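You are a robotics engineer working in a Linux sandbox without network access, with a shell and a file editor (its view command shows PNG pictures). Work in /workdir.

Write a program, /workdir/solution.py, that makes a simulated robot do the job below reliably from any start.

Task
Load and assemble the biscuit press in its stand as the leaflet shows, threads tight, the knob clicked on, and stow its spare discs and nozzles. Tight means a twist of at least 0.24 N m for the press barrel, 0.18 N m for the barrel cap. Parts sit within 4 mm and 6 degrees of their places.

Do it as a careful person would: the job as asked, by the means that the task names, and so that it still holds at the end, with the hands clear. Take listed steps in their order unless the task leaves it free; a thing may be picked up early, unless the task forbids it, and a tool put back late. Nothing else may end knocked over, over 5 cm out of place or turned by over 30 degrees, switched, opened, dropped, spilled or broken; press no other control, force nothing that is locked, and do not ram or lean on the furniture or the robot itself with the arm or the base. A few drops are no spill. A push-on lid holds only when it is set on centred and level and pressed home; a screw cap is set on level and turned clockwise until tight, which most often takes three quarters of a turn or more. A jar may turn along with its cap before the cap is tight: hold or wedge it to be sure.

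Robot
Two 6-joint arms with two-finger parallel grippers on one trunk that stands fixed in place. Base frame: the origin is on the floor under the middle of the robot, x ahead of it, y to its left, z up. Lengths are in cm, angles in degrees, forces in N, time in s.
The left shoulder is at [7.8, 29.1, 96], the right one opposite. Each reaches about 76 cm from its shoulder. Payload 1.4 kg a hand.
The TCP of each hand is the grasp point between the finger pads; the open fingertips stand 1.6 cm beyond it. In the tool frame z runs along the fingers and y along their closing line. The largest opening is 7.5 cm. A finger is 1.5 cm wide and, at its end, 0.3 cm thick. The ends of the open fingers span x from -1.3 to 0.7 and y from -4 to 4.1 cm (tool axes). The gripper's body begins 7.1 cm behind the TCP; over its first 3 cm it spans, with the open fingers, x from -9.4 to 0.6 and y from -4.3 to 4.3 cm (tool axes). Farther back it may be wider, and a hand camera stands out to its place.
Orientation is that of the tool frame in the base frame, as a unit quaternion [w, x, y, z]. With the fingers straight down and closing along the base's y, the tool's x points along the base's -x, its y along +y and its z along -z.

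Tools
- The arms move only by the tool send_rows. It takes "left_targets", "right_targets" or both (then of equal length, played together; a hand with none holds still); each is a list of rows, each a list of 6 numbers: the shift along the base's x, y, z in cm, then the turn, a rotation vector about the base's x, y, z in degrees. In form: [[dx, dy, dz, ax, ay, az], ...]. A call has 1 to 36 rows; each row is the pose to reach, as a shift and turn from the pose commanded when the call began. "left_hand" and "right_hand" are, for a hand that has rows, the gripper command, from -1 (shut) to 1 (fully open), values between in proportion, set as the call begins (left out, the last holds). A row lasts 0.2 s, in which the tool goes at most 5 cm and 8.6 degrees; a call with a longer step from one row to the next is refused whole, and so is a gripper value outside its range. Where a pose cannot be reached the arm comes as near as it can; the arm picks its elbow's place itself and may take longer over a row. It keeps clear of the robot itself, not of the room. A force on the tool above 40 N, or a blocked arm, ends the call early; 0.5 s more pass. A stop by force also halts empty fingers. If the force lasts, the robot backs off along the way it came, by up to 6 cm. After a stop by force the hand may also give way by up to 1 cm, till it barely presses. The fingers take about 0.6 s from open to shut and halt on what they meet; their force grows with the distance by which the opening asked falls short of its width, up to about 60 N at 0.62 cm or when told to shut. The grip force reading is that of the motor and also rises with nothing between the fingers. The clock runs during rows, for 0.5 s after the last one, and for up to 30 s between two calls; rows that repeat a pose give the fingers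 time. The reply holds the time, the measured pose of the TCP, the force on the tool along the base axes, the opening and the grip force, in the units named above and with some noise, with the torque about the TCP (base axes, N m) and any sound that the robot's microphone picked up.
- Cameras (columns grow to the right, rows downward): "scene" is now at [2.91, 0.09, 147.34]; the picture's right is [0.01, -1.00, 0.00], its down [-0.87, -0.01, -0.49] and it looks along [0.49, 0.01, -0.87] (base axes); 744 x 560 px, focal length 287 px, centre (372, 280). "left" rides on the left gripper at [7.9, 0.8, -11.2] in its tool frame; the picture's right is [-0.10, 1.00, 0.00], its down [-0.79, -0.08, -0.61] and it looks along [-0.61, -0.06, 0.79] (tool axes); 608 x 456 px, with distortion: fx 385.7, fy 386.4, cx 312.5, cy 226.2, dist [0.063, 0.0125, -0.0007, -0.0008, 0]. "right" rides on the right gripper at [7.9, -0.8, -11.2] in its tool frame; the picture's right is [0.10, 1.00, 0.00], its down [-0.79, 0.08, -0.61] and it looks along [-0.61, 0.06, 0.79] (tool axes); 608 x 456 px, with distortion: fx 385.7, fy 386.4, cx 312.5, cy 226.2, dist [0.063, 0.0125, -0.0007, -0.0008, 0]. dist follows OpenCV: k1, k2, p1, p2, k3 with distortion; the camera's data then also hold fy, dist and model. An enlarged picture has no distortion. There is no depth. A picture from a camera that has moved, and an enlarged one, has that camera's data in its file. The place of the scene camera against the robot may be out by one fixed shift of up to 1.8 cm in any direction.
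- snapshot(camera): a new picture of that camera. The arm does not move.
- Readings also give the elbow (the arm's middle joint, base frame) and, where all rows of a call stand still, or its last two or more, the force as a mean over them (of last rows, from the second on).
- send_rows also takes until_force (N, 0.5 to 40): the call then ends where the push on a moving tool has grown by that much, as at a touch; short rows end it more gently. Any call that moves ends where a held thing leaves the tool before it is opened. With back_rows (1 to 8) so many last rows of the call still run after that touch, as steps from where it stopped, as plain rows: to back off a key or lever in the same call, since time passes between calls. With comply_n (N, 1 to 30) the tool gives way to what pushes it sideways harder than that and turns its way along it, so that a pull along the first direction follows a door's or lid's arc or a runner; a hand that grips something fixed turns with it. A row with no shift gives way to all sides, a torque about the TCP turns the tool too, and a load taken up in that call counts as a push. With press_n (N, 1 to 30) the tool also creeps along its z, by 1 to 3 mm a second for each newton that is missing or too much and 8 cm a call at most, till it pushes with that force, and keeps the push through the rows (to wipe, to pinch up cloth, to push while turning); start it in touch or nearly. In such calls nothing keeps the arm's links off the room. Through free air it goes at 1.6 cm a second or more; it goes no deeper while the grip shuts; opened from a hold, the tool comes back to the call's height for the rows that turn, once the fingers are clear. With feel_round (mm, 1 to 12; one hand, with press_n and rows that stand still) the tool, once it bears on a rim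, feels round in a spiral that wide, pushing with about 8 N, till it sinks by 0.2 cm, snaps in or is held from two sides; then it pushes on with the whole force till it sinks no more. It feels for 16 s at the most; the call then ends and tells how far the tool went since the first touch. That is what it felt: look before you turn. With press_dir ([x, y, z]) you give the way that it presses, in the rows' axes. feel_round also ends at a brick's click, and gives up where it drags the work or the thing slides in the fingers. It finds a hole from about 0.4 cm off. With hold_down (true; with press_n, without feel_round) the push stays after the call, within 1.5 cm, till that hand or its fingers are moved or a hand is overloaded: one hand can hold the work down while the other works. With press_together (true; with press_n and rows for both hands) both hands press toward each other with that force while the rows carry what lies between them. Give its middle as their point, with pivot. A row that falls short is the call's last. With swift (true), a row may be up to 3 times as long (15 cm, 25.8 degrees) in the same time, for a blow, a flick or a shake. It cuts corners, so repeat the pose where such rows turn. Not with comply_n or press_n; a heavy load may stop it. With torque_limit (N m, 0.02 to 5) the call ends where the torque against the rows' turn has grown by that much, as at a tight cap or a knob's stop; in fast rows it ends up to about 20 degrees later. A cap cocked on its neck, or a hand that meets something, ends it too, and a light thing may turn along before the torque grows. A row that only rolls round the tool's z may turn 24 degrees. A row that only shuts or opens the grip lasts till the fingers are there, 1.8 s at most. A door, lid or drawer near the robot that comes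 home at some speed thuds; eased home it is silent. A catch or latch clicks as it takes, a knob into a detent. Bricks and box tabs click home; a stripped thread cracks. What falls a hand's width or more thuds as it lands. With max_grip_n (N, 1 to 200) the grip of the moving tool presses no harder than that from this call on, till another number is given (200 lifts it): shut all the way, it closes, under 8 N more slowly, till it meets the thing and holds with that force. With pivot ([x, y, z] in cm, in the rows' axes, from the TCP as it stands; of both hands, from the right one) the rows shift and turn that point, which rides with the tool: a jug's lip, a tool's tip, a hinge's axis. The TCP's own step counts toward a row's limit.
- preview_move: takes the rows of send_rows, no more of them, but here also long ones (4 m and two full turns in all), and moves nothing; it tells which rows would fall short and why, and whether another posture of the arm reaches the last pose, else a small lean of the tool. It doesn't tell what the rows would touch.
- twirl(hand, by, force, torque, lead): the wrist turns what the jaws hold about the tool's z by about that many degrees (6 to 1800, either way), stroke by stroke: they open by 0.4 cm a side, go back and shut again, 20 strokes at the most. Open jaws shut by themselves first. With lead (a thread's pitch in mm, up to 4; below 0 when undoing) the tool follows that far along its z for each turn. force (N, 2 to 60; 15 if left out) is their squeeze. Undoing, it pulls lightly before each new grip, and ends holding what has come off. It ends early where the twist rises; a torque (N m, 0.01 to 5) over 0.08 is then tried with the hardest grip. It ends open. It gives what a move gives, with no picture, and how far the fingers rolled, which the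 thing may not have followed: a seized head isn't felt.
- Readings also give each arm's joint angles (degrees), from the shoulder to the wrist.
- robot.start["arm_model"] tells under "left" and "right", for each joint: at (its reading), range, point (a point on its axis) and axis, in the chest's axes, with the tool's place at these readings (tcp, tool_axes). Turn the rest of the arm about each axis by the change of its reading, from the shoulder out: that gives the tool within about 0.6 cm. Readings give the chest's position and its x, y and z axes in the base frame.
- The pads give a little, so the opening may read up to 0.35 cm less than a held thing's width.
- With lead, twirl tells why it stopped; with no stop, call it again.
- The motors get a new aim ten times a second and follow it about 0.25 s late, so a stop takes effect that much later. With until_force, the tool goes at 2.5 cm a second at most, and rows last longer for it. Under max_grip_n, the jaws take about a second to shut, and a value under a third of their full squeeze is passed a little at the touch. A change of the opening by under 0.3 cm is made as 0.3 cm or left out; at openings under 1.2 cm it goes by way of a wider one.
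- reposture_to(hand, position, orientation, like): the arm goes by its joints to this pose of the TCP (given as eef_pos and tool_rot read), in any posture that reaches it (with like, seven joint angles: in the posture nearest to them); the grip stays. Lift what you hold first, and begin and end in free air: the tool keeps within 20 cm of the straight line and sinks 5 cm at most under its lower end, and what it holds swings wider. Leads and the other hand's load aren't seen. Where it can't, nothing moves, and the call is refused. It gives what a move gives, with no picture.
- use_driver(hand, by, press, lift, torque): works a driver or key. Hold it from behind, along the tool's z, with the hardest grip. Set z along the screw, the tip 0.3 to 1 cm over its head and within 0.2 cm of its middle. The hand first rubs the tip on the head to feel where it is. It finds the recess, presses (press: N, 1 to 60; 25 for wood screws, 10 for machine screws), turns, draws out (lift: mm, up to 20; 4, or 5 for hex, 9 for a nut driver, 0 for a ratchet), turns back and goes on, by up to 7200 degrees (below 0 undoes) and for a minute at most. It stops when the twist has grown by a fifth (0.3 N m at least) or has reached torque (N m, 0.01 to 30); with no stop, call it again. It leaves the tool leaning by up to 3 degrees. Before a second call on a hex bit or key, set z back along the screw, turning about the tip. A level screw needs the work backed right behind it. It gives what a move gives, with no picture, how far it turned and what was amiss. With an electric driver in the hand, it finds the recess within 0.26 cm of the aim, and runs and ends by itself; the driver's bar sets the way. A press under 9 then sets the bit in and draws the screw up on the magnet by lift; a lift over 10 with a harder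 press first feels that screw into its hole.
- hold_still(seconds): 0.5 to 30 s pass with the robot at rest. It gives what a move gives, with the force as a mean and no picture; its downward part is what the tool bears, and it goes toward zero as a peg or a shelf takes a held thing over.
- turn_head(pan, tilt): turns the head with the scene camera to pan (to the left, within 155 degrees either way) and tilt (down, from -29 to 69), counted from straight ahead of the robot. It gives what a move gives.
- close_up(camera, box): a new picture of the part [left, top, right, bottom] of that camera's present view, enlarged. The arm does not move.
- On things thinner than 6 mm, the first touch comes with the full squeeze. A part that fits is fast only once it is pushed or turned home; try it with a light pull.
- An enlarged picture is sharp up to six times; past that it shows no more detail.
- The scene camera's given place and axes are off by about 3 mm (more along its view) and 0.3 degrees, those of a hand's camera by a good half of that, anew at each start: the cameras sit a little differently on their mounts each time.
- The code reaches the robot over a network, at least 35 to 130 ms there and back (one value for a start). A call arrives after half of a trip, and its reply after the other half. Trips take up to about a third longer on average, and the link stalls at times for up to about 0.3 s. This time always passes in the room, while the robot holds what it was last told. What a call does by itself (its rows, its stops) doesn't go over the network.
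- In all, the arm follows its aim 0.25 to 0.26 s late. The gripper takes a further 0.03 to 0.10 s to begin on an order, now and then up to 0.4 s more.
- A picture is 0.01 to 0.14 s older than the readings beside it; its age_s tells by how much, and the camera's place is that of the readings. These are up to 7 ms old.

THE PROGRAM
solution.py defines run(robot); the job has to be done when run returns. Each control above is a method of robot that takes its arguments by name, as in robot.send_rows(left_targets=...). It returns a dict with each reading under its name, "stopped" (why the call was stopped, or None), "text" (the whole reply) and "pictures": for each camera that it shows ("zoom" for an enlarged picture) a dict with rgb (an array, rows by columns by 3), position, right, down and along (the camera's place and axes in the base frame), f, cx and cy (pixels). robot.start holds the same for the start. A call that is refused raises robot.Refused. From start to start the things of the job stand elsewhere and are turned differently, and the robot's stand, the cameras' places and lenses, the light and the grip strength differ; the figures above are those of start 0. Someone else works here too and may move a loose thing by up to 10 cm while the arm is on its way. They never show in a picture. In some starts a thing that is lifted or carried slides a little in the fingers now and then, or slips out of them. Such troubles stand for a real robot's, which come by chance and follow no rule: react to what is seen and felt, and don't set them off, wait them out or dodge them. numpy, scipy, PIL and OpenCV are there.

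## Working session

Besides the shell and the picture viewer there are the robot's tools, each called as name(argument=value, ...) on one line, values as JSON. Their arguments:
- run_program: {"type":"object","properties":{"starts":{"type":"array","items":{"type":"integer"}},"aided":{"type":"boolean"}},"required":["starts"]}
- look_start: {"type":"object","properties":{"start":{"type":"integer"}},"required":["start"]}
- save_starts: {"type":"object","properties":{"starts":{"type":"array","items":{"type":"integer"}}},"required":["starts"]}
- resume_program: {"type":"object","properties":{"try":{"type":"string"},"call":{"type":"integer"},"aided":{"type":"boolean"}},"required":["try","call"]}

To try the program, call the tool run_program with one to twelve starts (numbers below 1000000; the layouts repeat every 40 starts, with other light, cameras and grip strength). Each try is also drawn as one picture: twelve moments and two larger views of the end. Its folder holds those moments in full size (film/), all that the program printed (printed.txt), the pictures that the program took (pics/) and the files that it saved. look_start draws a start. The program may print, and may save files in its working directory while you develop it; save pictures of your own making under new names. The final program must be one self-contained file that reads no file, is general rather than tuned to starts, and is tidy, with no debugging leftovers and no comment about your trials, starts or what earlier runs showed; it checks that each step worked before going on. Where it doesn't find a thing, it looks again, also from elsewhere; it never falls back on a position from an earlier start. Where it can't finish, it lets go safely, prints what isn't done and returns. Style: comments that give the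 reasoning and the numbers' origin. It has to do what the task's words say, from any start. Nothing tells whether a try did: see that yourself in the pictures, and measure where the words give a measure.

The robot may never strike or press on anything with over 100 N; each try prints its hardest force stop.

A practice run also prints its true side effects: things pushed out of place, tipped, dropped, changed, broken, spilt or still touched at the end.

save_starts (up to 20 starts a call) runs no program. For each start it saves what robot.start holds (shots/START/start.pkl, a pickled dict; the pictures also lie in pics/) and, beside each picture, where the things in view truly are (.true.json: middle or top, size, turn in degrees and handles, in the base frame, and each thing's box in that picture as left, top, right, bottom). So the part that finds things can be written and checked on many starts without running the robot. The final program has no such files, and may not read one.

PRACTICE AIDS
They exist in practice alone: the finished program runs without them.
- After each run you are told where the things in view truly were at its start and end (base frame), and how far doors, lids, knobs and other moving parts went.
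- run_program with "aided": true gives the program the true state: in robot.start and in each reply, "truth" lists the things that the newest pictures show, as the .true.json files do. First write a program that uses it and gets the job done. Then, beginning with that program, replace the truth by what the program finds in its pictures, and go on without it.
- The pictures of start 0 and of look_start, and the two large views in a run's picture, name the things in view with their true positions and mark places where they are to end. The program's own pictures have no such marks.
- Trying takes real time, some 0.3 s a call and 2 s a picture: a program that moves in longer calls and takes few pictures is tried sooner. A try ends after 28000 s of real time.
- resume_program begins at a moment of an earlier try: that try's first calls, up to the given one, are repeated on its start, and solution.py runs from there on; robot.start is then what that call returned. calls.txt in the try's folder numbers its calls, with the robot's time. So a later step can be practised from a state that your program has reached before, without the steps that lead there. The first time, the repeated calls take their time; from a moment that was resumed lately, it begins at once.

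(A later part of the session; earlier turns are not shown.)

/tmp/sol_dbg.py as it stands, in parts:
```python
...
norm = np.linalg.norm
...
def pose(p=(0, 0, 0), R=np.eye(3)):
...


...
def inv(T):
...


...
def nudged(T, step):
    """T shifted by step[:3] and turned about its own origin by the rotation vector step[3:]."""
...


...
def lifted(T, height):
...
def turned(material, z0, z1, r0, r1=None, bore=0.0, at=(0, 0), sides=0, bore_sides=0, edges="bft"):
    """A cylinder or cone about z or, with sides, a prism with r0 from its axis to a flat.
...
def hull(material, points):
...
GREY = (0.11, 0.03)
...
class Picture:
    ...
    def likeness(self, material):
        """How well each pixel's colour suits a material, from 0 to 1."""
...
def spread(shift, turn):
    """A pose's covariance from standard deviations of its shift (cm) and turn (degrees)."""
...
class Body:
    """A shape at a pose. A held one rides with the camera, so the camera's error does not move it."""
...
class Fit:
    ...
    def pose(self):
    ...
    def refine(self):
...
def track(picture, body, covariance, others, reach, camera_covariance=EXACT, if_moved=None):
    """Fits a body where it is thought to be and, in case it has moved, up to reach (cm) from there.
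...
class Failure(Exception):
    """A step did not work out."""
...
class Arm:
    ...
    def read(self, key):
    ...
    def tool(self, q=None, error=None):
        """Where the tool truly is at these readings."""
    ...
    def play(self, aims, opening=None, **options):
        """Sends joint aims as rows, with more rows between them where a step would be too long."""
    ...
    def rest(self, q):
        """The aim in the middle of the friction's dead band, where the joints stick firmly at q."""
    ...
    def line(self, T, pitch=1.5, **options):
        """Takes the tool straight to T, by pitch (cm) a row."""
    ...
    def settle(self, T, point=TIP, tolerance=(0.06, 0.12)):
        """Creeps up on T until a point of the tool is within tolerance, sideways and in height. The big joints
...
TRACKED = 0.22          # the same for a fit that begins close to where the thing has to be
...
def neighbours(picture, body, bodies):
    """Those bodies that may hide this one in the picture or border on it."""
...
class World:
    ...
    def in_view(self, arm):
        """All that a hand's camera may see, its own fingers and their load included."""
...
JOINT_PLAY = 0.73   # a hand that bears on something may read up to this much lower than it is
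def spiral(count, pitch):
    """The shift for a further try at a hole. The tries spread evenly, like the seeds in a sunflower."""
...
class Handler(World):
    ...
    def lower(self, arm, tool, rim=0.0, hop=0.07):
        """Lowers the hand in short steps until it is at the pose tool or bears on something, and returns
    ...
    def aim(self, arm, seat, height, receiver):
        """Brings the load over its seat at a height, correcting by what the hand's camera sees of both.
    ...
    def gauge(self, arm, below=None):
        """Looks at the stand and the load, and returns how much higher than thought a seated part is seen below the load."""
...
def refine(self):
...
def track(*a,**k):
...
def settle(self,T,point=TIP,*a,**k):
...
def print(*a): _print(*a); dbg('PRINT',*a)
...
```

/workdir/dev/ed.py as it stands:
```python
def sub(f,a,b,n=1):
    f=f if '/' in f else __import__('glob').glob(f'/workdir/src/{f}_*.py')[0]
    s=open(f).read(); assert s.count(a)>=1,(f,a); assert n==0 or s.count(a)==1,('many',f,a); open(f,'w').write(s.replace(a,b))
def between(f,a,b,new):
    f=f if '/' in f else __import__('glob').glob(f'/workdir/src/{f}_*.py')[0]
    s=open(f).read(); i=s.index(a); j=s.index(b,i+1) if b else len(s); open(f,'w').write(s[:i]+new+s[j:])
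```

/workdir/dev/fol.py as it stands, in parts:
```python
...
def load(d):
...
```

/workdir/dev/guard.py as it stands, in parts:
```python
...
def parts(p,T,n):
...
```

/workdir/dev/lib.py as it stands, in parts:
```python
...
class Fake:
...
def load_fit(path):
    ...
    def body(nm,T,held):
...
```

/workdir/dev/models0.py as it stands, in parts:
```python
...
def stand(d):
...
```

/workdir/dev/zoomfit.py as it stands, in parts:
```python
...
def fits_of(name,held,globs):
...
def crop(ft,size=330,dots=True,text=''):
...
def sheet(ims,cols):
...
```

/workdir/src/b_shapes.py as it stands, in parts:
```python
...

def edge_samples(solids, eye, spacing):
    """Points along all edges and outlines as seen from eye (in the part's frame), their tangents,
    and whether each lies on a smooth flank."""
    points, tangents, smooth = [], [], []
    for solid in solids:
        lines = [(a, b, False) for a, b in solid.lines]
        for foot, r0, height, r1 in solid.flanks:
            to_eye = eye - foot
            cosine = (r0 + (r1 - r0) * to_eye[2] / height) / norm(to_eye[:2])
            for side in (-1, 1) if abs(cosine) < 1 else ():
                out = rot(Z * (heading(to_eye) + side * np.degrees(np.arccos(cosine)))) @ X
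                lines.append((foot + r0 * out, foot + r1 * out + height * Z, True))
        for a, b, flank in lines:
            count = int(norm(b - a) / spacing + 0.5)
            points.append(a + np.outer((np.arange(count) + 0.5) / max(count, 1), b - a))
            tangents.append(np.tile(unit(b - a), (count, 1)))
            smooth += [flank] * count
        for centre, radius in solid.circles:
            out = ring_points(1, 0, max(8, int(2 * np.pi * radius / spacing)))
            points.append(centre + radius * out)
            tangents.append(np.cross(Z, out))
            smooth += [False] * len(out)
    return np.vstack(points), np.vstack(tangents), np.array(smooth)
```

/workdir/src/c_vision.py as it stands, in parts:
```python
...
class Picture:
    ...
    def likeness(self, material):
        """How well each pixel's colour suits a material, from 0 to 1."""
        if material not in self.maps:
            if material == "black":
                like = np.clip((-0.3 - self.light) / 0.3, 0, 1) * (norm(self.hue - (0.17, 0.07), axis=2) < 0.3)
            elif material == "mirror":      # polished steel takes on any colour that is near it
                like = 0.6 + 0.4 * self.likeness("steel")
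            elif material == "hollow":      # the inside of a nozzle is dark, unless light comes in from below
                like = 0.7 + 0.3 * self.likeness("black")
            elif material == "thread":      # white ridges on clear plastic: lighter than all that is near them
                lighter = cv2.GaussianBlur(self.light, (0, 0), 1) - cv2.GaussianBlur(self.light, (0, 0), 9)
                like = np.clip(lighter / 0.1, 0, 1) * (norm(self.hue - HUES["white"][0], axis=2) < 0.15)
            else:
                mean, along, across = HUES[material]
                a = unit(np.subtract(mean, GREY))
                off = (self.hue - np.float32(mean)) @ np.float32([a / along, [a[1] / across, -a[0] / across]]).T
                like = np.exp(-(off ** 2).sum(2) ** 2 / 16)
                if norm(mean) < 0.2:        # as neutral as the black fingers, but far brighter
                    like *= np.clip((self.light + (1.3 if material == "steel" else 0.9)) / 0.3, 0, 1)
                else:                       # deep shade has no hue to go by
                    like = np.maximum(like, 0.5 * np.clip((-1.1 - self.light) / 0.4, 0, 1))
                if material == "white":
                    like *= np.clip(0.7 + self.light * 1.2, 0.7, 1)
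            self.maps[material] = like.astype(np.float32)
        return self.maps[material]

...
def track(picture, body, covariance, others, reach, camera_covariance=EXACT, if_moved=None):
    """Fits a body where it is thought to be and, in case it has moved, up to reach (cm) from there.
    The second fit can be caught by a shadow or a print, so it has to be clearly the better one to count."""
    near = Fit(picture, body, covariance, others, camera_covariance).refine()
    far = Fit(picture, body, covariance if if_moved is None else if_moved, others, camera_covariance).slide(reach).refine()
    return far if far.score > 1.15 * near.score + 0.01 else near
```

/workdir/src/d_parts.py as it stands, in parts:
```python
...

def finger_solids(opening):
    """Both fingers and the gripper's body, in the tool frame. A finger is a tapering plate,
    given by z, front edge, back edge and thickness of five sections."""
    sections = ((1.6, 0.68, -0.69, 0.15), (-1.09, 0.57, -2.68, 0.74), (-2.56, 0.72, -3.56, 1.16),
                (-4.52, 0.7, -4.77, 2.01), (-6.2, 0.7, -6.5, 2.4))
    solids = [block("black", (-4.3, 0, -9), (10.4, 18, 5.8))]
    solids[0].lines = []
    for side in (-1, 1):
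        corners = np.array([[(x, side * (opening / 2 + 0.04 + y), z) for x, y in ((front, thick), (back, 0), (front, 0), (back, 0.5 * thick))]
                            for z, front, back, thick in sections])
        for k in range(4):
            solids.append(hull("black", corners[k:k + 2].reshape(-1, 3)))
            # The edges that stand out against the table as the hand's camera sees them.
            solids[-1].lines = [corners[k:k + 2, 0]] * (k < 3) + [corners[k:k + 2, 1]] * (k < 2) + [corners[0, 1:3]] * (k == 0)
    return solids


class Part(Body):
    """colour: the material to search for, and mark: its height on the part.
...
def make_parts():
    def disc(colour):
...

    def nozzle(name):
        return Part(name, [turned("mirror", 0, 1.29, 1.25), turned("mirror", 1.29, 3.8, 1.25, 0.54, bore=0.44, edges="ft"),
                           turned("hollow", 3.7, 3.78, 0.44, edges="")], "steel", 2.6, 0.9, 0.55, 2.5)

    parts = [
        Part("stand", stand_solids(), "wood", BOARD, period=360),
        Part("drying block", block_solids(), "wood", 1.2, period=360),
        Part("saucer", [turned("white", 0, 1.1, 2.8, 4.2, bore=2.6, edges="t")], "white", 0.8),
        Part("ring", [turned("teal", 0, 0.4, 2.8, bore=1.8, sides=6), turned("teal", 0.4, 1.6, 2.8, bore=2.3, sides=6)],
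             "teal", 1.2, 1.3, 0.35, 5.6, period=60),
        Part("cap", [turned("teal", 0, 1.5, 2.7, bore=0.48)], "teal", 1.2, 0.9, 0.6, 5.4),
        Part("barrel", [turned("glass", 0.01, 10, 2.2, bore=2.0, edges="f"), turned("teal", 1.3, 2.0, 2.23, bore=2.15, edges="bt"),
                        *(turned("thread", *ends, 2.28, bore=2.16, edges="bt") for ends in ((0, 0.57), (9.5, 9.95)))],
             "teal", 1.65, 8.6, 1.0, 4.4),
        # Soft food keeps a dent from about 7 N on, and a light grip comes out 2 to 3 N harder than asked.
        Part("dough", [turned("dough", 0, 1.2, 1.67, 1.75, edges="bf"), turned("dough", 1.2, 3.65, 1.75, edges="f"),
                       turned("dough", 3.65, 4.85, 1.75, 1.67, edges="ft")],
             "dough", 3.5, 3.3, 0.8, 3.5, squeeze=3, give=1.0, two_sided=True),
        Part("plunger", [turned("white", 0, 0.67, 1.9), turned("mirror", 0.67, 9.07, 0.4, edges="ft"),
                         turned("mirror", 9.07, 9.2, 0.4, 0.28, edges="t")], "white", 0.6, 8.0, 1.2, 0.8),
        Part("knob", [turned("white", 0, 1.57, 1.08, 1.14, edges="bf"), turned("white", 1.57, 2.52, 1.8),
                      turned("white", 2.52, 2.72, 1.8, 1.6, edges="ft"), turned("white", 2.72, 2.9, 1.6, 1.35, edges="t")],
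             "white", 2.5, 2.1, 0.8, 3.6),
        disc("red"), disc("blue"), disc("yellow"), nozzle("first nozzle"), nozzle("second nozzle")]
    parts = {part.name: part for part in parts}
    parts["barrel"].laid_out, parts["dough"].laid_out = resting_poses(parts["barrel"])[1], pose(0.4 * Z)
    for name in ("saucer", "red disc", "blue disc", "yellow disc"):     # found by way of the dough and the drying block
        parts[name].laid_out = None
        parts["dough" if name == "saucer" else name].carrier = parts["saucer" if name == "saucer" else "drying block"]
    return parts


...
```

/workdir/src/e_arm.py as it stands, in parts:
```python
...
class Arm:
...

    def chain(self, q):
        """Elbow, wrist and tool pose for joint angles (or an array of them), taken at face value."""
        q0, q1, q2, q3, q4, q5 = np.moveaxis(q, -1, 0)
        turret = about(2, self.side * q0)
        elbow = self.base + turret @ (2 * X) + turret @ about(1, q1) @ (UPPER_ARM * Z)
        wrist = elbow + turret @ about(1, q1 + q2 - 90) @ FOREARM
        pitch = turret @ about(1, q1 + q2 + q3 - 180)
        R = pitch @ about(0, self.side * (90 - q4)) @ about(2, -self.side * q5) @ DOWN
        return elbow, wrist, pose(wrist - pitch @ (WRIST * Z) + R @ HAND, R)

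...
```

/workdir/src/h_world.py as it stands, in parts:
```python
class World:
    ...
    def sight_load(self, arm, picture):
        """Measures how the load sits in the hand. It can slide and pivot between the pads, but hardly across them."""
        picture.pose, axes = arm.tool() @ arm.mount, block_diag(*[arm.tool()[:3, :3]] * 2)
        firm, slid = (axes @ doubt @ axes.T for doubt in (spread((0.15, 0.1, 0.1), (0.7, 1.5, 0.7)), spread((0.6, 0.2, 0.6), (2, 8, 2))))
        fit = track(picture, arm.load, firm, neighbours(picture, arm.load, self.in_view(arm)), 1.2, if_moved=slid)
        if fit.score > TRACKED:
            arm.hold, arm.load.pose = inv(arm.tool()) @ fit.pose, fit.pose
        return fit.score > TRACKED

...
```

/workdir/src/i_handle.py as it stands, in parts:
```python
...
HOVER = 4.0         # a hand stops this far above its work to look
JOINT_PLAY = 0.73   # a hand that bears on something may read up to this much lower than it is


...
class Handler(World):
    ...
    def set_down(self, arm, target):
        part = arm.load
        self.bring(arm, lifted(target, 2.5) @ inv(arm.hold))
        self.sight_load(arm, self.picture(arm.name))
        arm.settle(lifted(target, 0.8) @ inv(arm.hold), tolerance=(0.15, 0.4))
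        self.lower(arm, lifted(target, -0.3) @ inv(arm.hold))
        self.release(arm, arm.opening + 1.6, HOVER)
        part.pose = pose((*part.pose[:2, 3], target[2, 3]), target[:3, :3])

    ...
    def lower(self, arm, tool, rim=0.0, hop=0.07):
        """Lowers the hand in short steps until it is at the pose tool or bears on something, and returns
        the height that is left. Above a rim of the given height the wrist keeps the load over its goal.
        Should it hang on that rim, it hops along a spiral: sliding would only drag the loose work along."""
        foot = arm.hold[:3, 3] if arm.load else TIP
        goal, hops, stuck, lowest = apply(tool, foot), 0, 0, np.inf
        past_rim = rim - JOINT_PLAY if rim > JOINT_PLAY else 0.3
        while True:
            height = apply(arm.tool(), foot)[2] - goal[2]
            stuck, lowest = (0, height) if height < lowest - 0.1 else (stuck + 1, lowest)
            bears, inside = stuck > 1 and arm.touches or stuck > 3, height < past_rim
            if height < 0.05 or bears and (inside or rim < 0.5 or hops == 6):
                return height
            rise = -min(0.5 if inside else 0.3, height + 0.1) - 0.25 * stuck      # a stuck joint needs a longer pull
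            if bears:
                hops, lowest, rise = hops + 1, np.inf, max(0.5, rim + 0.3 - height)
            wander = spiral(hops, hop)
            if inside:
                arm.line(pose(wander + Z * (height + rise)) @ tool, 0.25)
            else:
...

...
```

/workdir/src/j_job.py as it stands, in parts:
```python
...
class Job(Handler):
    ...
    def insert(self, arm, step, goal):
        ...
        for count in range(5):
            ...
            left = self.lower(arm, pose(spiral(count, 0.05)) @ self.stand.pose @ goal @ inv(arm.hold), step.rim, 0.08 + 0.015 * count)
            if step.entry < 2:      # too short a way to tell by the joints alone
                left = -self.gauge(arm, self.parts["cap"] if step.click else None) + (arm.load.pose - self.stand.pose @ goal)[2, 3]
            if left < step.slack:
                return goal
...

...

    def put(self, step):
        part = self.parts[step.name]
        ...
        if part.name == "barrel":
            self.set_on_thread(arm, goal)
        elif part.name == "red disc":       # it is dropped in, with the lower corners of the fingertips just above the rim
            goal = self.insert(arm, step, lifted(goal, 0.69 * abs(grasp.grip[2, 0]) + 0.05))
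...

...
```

View /workdir/view/m.png

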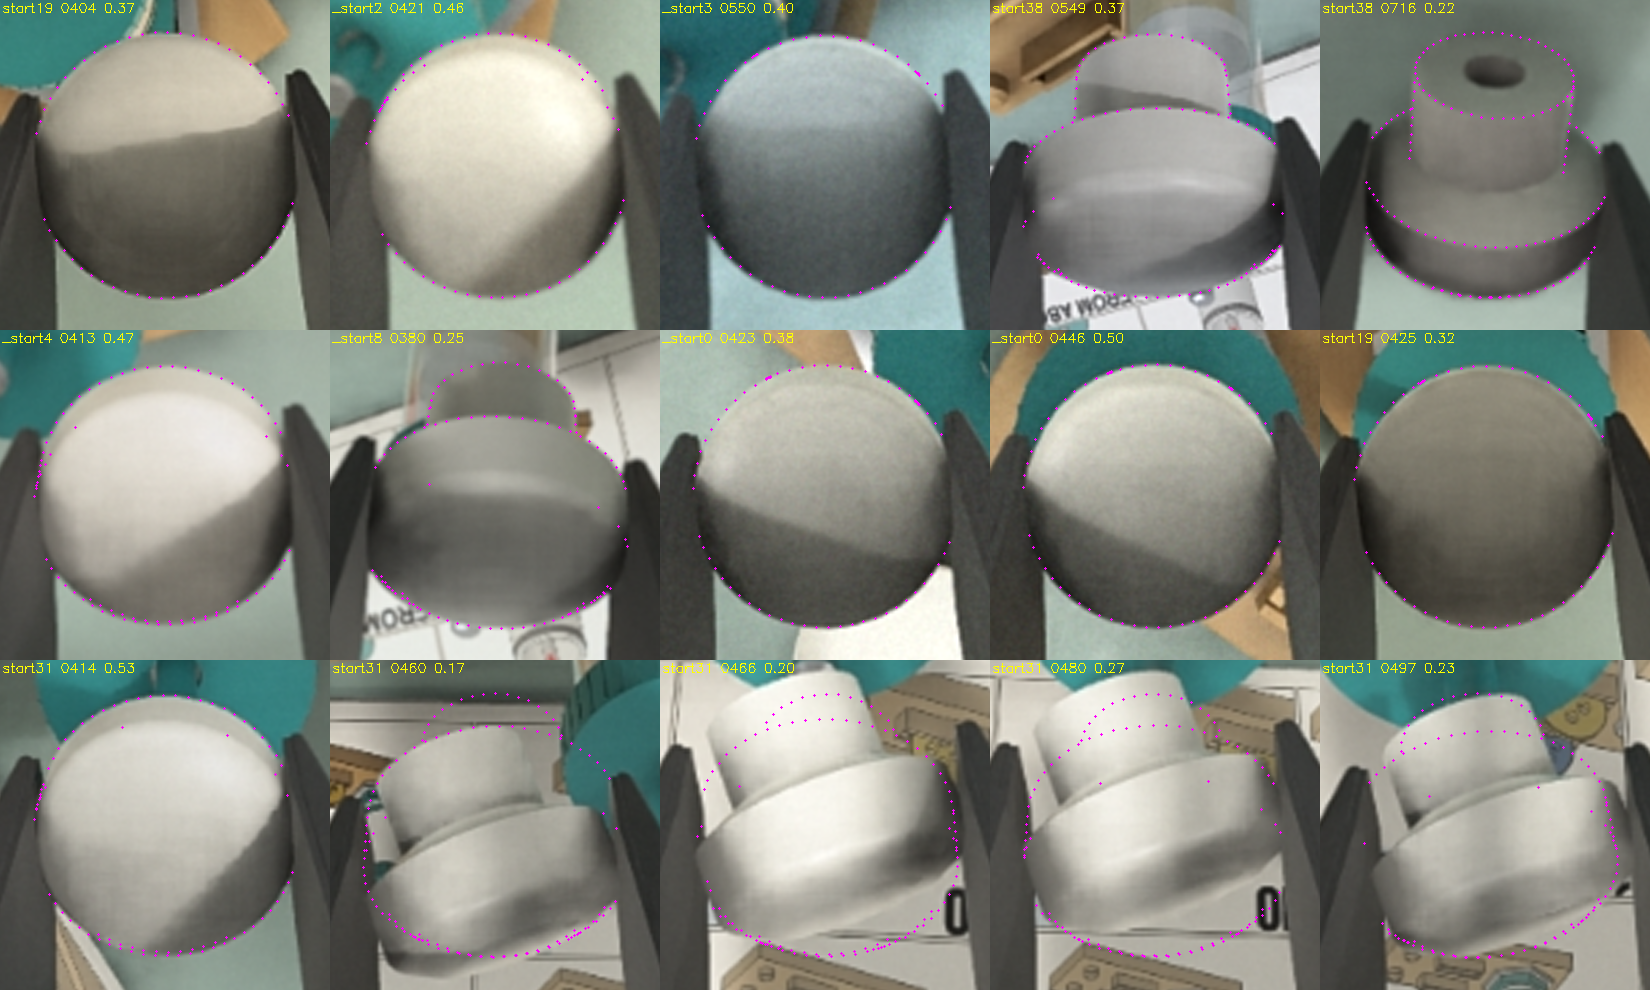

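```bash
cd /workdir; cp -r src /tmp/src_050; cat > /tmp/e1.py <<'EOF'
exec(open('/workdir/dev/ed.py').read())
# dough squash
sub('b','''def edge_samples(''','''def squashed(solid, direction, scale):
    """A straight-edged solid, scaled along a direction."""
    M = np.eye(3) - (1 - scale) * np.outer(direction, direction)
    result = hull(solid.material, solid.corners @ M)
    result.lines = [(M @ a, M @ b) for a, b in solid.lines]
    return result


def edge_samples(''')
between('d','        Part("dough", [','             "dough", 3.5','''        Part("dough", [turned("dough", 0, 1.2, 1.66, 1.74, sides=24, edges="bf"), turned("dough", 1.2, 3.65, 1.74, sides=24, edges="f"),
                       turned("dough", 3.65, 4.85, 1.74, 1.66, sides=24, edges="ft")],
''')
between('h','        firm, slid = (axes','        if fit.score > TRACKED:\n            arm.hold','''        firm, slid = (axes @ doubt @ axes.T for doubt in (spread((0.15, 0.1, 0.1), (0.7, 1.5, 0.7)), spread((0.6, 0.2, 0.6), (2, 6, 2))))
        others, shape = neighbours(picture, arm.load, self.in_view(arm)), arm.load
        if shape.name == "dough":       # even the lightest grip flattens it by a fifth
            shape = Body([squashed(solid, arm.hold[1, :3], (arm.opening + 0.08) / shape.width) for solid in shape.solids], shape.pose, True)
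        fit = track(picture, shape, firm, others, 1.2, if_moved=slid)
''')
sub('c','''    return far if far.score > 1.15 * near.score + 0.01 else near''','''    return far if far.score > (1.4 if body.held else 1.15) * near.score + 0.01 else near''')
# white in shade
between('c','                if norm(mean) < 0.2: ','            self.maps[material]','''                if norm(mean) < 0.2:        # as neutral as the black fingers, but far brighter
                    like *= np.clip((self.light + (1.3 if material == "steel" else 0.9)) / 0.3, 0, 1)
                else:                       # deep shade has no hue to go by
                    like = np.maximum(like, 0.5 * np.clip((-1.1 - self.light) / 0.4, 0, 1))
                if material == "white":
                    like *= np.clip(0.7 + self.light * 1.2, 0.7, 1)
''')
sub('c','''            elif material == "hollow": ''','''            elif material == "plastic":     # white, or dark grey in the hand's shadow
                like = np.maximum(self.likeness("white"), 0.6 * np.clip((-0.45 - self.light) / 0.3, 0, 1) * (norm(self.hue - GREY, axis=2) < 0.25))
            elif material == "hollow": ''')
s=open('src/d_parts.py').read()
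i=s.index('Part("plunger"'); j=s.index('disc("red")')
s=s[:i]+s[i:j].replace('turned("white"','turned("plastic"')+s[j:]
open('src/d_parts.py','w').write(s)
EOF
python3 /tmp/e1.py; cat > /tmp/t1.py <<'EOF'
exec(open('/workdir/dev/zoomfit.py').read().split("if __name__")[0])
for name,held in (('knob',1),('knob',0),('plunger',1),('plunger',0),('dough',0)):
    fs=fits_of(name,held,['049','050']); fs=[fs[i] for i in np.linspace(0,len(fs)-1,min(24,len(fs))).astype(int)]
    o=[];n=[];dd=[]
    for f in fs:
        d,ft=load_fit(f); ft.refine(); o.append(d['score']); n.append(ft.score); dd.append(norm((inv(ft.camera)@ft.pose-inv(nudged(d['start'][0],d['state'][:6]))@nudged(d['start'][1],d['state'][6:]))[:3,3]))
    print(name,held); print(np.array(o)); print(np.array(n)); print(np.array(dd))
EOF
python3 /tmp/t1.py
```

```text
knob 1
[0.27 0.22 0.33 0.32 0.38 0.3  0.19 0.22 0.24 0.38 0.21 0.2  0.48 0.5  0.26 0.35 0.51 0.53 0.19 0.28 0.22 0.28 0.26 0.21]
[0.48 0.45 0.51 0.46 0.58 0.39 0.27 0.29 0.27 0.46 0.29 0.28 0.62 0.64 0.36 0.47 0.52 0.54 0.19 0.26 0.21 0.2  0.2  0.22]
[0.02 0.02 0.04 0.08 0.03 0.13 0.27 0.24 0.19 0.06 0.14 0.25 0.01 0.01 0.01 0.   0.01 0.01 0.07 1.01 0.   0.89 0.3  0.01]
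knob 0
[0.5  0.54 0.47 0.59 0.48 0.55 0.1  0.19 0.37 0.29 0.38 0.19 0.05 0.45 0.5  0.52 0.2  0.58 0.59 0.66 0.44 0.49 0.49 0.48]
[0.15 0.65 0.49 0.68 0.62 0.67 0.05 0.13 0.42 0.34 0.45 0.19 0.02 0.6  0.57 0.61 0.21 0.57 0.13 0.66 0.44 0.46 0.42 0.47]
[0.46 0.03 0.03 0.02 0.09 0.15 0.49 0.56 0.28 0.04 0.11 0.25 1.01 0.01 0.02 0.2  0.12 0.   0.34 0.   0.   0.04 0.05 0.  ]
plunger 1
[0.63 0.63 0.64 0.72 0.39 0.37 0.74 0.73 0.72 0.71 0.74 0.67 0.58 0.56 0.6  0.6  0.64 0.69 0.7  0.71]
[0.62 0.63 0.65 0.72 0.4  0.4  0.74 0.75 0.72 0.71 0.74 0.66 0.58 0.56 0.6  0.61 0.64 0.69 0.7  0.71]
[0.1  0.   0.   0.   0.01 0.03 0.   0.08 0.   0.   0.   0.   0.01 0.   0.   0.   0.   0.   0.   0.  ]
plunger 0
[0.69 0.49 0.48 0.77 0.88 0.57 0.48 0.89 0.9  0.72 0.83 0.28 0.   0.74 0.41 0.7  0.   0.67 0.62 0.   0.44 0.71 0.   0.06]
[0.64 0.48 0.5  0.77 0.88 0.47 0.49 0.89 0.9  0.71 0.83 0.26 0.   0.74 0.41 0.69 0.   0.67 0.61 0.   0.44 0.71 0.   0.03]
[0.   0.01 0.   0.   0.   0.01 0.   0.   0.   0.   0.   0.01 0.   0.   0.   0.   0.   0.   0.03 0.   0.   0.   0.   0.47]
dough 0
[0.63 0.57 0.76 0.73 0.78 0.64 0.79 0.61 0.66 0.72 0.74 0.73 0.71 0.84 0.76 0.74 0.58 0.55 0.86 0.8  0.79 0.79 0.78 0.77]
[0.51 0.55 0.68 0.63 0.64 0.57 0.71 0.59 0.58 0.68 0.65 0.67 0.69 0.73 0.68 0.67 0.36 0.51 0.63 0.69 0.4  0.73 0.69 0.75]
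[0.03 0.02 0.12 0.08 0.14 0.1  0.13 0.03 0.04 0.12 0.1  0.12 0.08 0.14 0.06 0.11 0.43 0.02 0.2  0.1  0.27 0.07 0.18 0.03]
```

```bash
cd /workdir; cat > /tmp/e2.py <<'EOF'
exec(open('/workdir/dev/ed.py').read())
between('b','def squashed(','def edge_samples(','')
between('d','        Part("dough", [','        Part("plunger"','''        Part("dough", dough_solids(), "dough", 3.5, 3.3, 0.8, 3.5, squeeze=3, give=1.0, two_sided=True),
''')
sub('d','''def finger_solids(''','''def dough_solids(sides=0):
    return [turned("dough", *section, sides=sides, edges=edges)
            for *section, edges in ((0, 1.2, 1.67, 1.75, "bf"), (1.2, 3.65, 1.75, "f"), (3.65, 4.85, 1.75, 1.67, "ft"))]


def squashed_dough(direction, width):
    """The dough between the pads: even the lightest grip flattens it by a fifth."""
    M, solids = np.eye(3) - (1 - width / 3.5) * np.outer(direction, direction), []
    for solid in dough_solids(24):
        solids.append(hull("dough", solid.corners @ M))
        solids[-1].lines = np.array(solid.lines) @ M
    return solids


def finger_solids(''')
between('h','        others, shape = neigh','        if fit.score > TRACKED:\n            arm.hold','''        part = arm.load
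        shape = Body(squashed_dough(arm.hold[1, :3], arm.opening + 0.08), part.pose, True) if part.name == "dough" else part
        fit = track(picture, shape, firm, neighbours(picture, part, self.in_view(arm)), 1.2, if_moved=slid)
''')
sub('h','''        part = arm.load
        shape = Body(''','''        part, others = arm.load, neighbours(picture, arm.load, self.in_view(arm))
        shape = Body(''')
sub('h','''neighbours(picture, part, self.in_view(arm)), 1.2, if_moved''','''others, 1.2, if_moved''')
sub('h','''            arm.hold, arm.load.pose = inv''','''            arm.hold, part.pose = inv''')
# knob
sub('i','''JOINT_PLAY = 0.73   # a hand that bears on something may read up to this much lower than it is
''','')
sub('i','''        past_rim = rim - JOINT_PLAY if rim > JOINT_PLAY else 0.3
''','')
sub('i','''stuck > 3, height < past_rim''','''stuck > 3, height < max(rim - 0.6, 0.3)''')
sub('j','''            if step.entry < 2:      # too short a way to tell by the joints alone
                left = -self.gauge(arm, self.parts["cap"] if step.click else None) + (arm.load.pose - self.stand.pose @ goal)[2, 3]
''','''            if step.entry <= 2:     # over so short a way a part may just have slid up between the pads
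                left = self.gauge(arm)[0] - (self.stand.pose @ goal)[2, 3]
''')
sub('j','''    def put(self, step):''','''    def set_on_rod(self, arm, goal):
        """Lowers the knob over the rod's end. The dough gives way under the plunger, so the hand gets down whether
        it has hit the hole or not; but a miss pushes back with some 4.5 N, a hit with 1 N at most."""
        for hop in range(12):
            if hop % 4 == 0:
                goal = self.aim(arm, goal, 1.65, self.parts["plunger"])
            target = pose(spiral(hop, 0.08)) @ self.stand.pose @ goal
            arm.settle(lifted(target, 1.25) @ inv(arm.hold), arm.hold[:3, 3], (0.06, 0.2))
            left = self.lower(arm, lifted(target, -0.15) @ inv(arm.hold))
            if left < 0.4 and arm.support() < 2.3:
                return
            arm.line(lifted(arm.tool(), 1.6 - left), 0.5)
        raise Failure("the knob does not find the rod")

    def put(self, step):''')
sub('j','''        elif part.name == "red disc":       # it is''','''        elif part.name == "knob":
            self.set_on_rod(arm, goal)
        elif part.name == "red disc":       # it is''')
sub('e','''    def chain(self, q):''','''    def support(self):
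        """The upward force on the hand, as a mean over a short rest."""
        self.play([self.aim] * 4)
        return self.read("mean force")[2]

    def chain(self, q):''')
EOF
python3 /tmp/e2.py; grep -n "mean" runs/051_start31/printed.txt | head -3 | cut -c1-400; tail -3 runs/051_start31/printed.txt | cut -c1-900
```

```text
1:[-0.1 -0.5 -0.2 -0.6 -0.9] [('left_mean force', [-0.55, -0.01, -0.56]), ('right_mean force', [-0.1, -0.08, 0.09])] [('left_mean force', [-0.63, 0.07, -0.46]), ('right_mean force', [0.06, -0.03, -0.09])]
2:[ 0.3 -0.6  0.   0.3 -0.4] [('left_mean force', [-0.4, -0.1, -0.25]), ('right_mean force', [-0.15, -0.04, -0.02])] [('left_mean force', [-0.34, -0.19, -0.43]), ('right_mean force', [-0.11, 0.09, -0.06])]
3:[0.  0.1 0.  0.8 0.5] [('left_mean force', [2.73, -1.28, -0.18]), ('right_mean force', [-0.03, 0.03, 0.12])] [('left_mean force', [2.43, -1.11, 0.0]), ('right_mean force', [-0.02, -0.06, -0.21])]
['stopped', 'text', 't', 'left_eef_pos', 'left_tool_rot', 'left_contact_force', 'left_mean force', 'left_moment', 'left_opening', 'left_finger_force', 'left_joint angles', 'left_elbow', 'right_eef_pos', 'right_tool_rot', 'right_contact_force', 'right_mean force', 'right_moment', 'right_opening', 'right_finger_force', 'right_joint angles', 'right_elbow', 'chest position', 'chest axes', 'head pan, tilt', 'truth', 'pictures']
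['left_contact_force: [1.2, -2.1, 7.2]', 'left_mean force: [1.51, -2.75, 7.72]', 'left_finger_force: 0.0', 'right_contact_force: [-0.1, 0.0, 0.9]', 'right_mean force: [-0.06, -0.15, -0.13]', 'right_finger_force: 0.2']
['left_contact_force: [1.9, -2.7, 7.5]', 'left_mean force: [1.8, -2.47, 7.63]', 'left_finger_force: 0.1', 'right_contact_force: [-0.1, 0.1, 0.7]', 'right_mean force: [-0.22, 0.23, -0.13]', 'right_finger_force: 0.0']
```

```bash
cd /workdir; grep -H "sight_load .*\(nozzle\|yellow disc\|barrel\) .* sc 0.[012][0-9]" runs/049_*/dbg.txt runs/050_*/dbg.txt | sed 's/  */ /g; s/cam \[.*\] body//; s/runs.//; s/.dbg.txt//' | cut -c1-130; cat > /tmp/t2.py <<'EOF'
exec(open('/workdir/dev/zoomfit.py').read().split("if __name__")[0])
ims=[]
for name in ('nozzle','yellow disc'):
    for f in fits_of(name,1,['049','050']):
        d,ft=load_fit(f)
        if d['score']<0.37: ft.state=d['state']; ims.append(crop(ft,260,text=f"{f.split('/')[-3][-7:]} {f[-10:-6]} {d['score']:.2f}"))
sheet(ims[:12],6)
EOF
python3 /tmp/t2.py
```

```text
049_start19:[527] sight_load first nozzle True sc 0.26 col 0.59 seen 16  [-0.4 0.17 -0.13 2.23 2.65 1.08]
049_start19:[531] sight_load first nozzle True sc 0.26 col 0.62 seen 15  [0.04 0.18 0.1 1.94 3.05 0.62]
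049_start19:[568] sight_load first nozzle True sc 0.22 col 0.63 seen 15  [-0.16 -0.03 0.06 -0.82 1.76 -0.32]
049_start19:[572] sight_load first nozzle True sc 0.22 col 0.63 seen 15  [ 0.01 0.08 0.04 0.19 2.78 -0.07]
049_start19:[607] sight_load first nozzle True sc 0.22 col 0.65 seen 15  [-0. 0.03 -0.11 0.61 2.39 -0.01]
049_start19:[610] sight_load first nozzle True sc 0.22 col 0.64 seen 16  [-0.16 -0.02 -0.04 -0.34 2.29 -0.06]
049_start2:[148] sight_load barrel True sc 0.29 col 0.49 seen 69  [ 0.03 0.11 -0.13 0.46 -0.13 -0.07]
049_start2:[611] sight_load second nozzle False sc 0.15 col 0.73 seen 13  [-0.53 0.48 -0.08 1.24 -3.24 0.47]
049_start3:[156] sight_load barrel True sc 0.28 col 0.57 seen 71  [ 0.03 -0.06 0.19 -0.37 0.09 0.01]
049_start3:[172] sight_load barrel True sc 0.28 col 0.51 seen 70  [-0.17 -0.07 0. -0.49 1.15 0.06]
049_start4:[143] sight_load barrel True sc 0.28 col 0.46 seen 67  [ 0.01 0. 0.02 0.07 -0.08 -0.06]
049_start4:[156] sight_load barrel True sc 0.28 col 0.44 seen 61  [-0.03 0.02 -0.08 0. 0.21 -0.03]
049_start4:[164] sight_load barrel True sc 0.29 col 0.46 seen 67  [ 0.06 0.11 -0.11 0.41 -0.25 -0.04]
049_start8:[129] sight_load barrel True sc 0.27 col 0.46 seen 66  [-0.04 0.09 0.04 0.43 0.18 0.11]
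050_start0:[112] sight_load barrel True sc 0.27 0.27/0.20 col 0.37 seen 36  [ 0.02 0.01 0.39 1.1 -0.41 -0.05]
050_start0:[556] sight_load yellow disc True sc 0.23 0.23/0.24 col 0.82 seen 5  [-0.03 -0. -0. -0. 0.21 -0.13]
050_start19:[111] sight_load barrel True sc 0.24 0.24/0.22 col 0.56 seen 59  [-0.02 -0.16 -0.13 0.37 -0.4 -0.03]
050_start19:[155] sight_load barrel True sc 0.29 0.29/0.29 col 0.52 seen 70  [ 0.08 -0.01 -0. -0.02 -0.56 0. ]
050_start19:[542] sight_load yellow disc False sc 0.22 0.22/0.20 col 0.82 seen 4  [-0.03 -0. -0.02 0.01 0.15 -0.13]
050_start22:[200] sight_load barrel True sc 0.26 0.26/0.26 col 0.40 seen 64  [-0.01 -0.14 0.17 -1.16 -0.07 0. ]
050_start31:[149] sight_load barrel True sc 0.26 0.26/0.26 col 0.54 seen 70  [ 0.13 -0.05 -0.02 -0.37 -0.95 -0.01]
050_start38:[100] sight_load barrel False sc 0.04 0.04/0.04 col 0.51 seen 48  [ 0.06 -0.07 0.03 -0.46 0.42 0.01]
```

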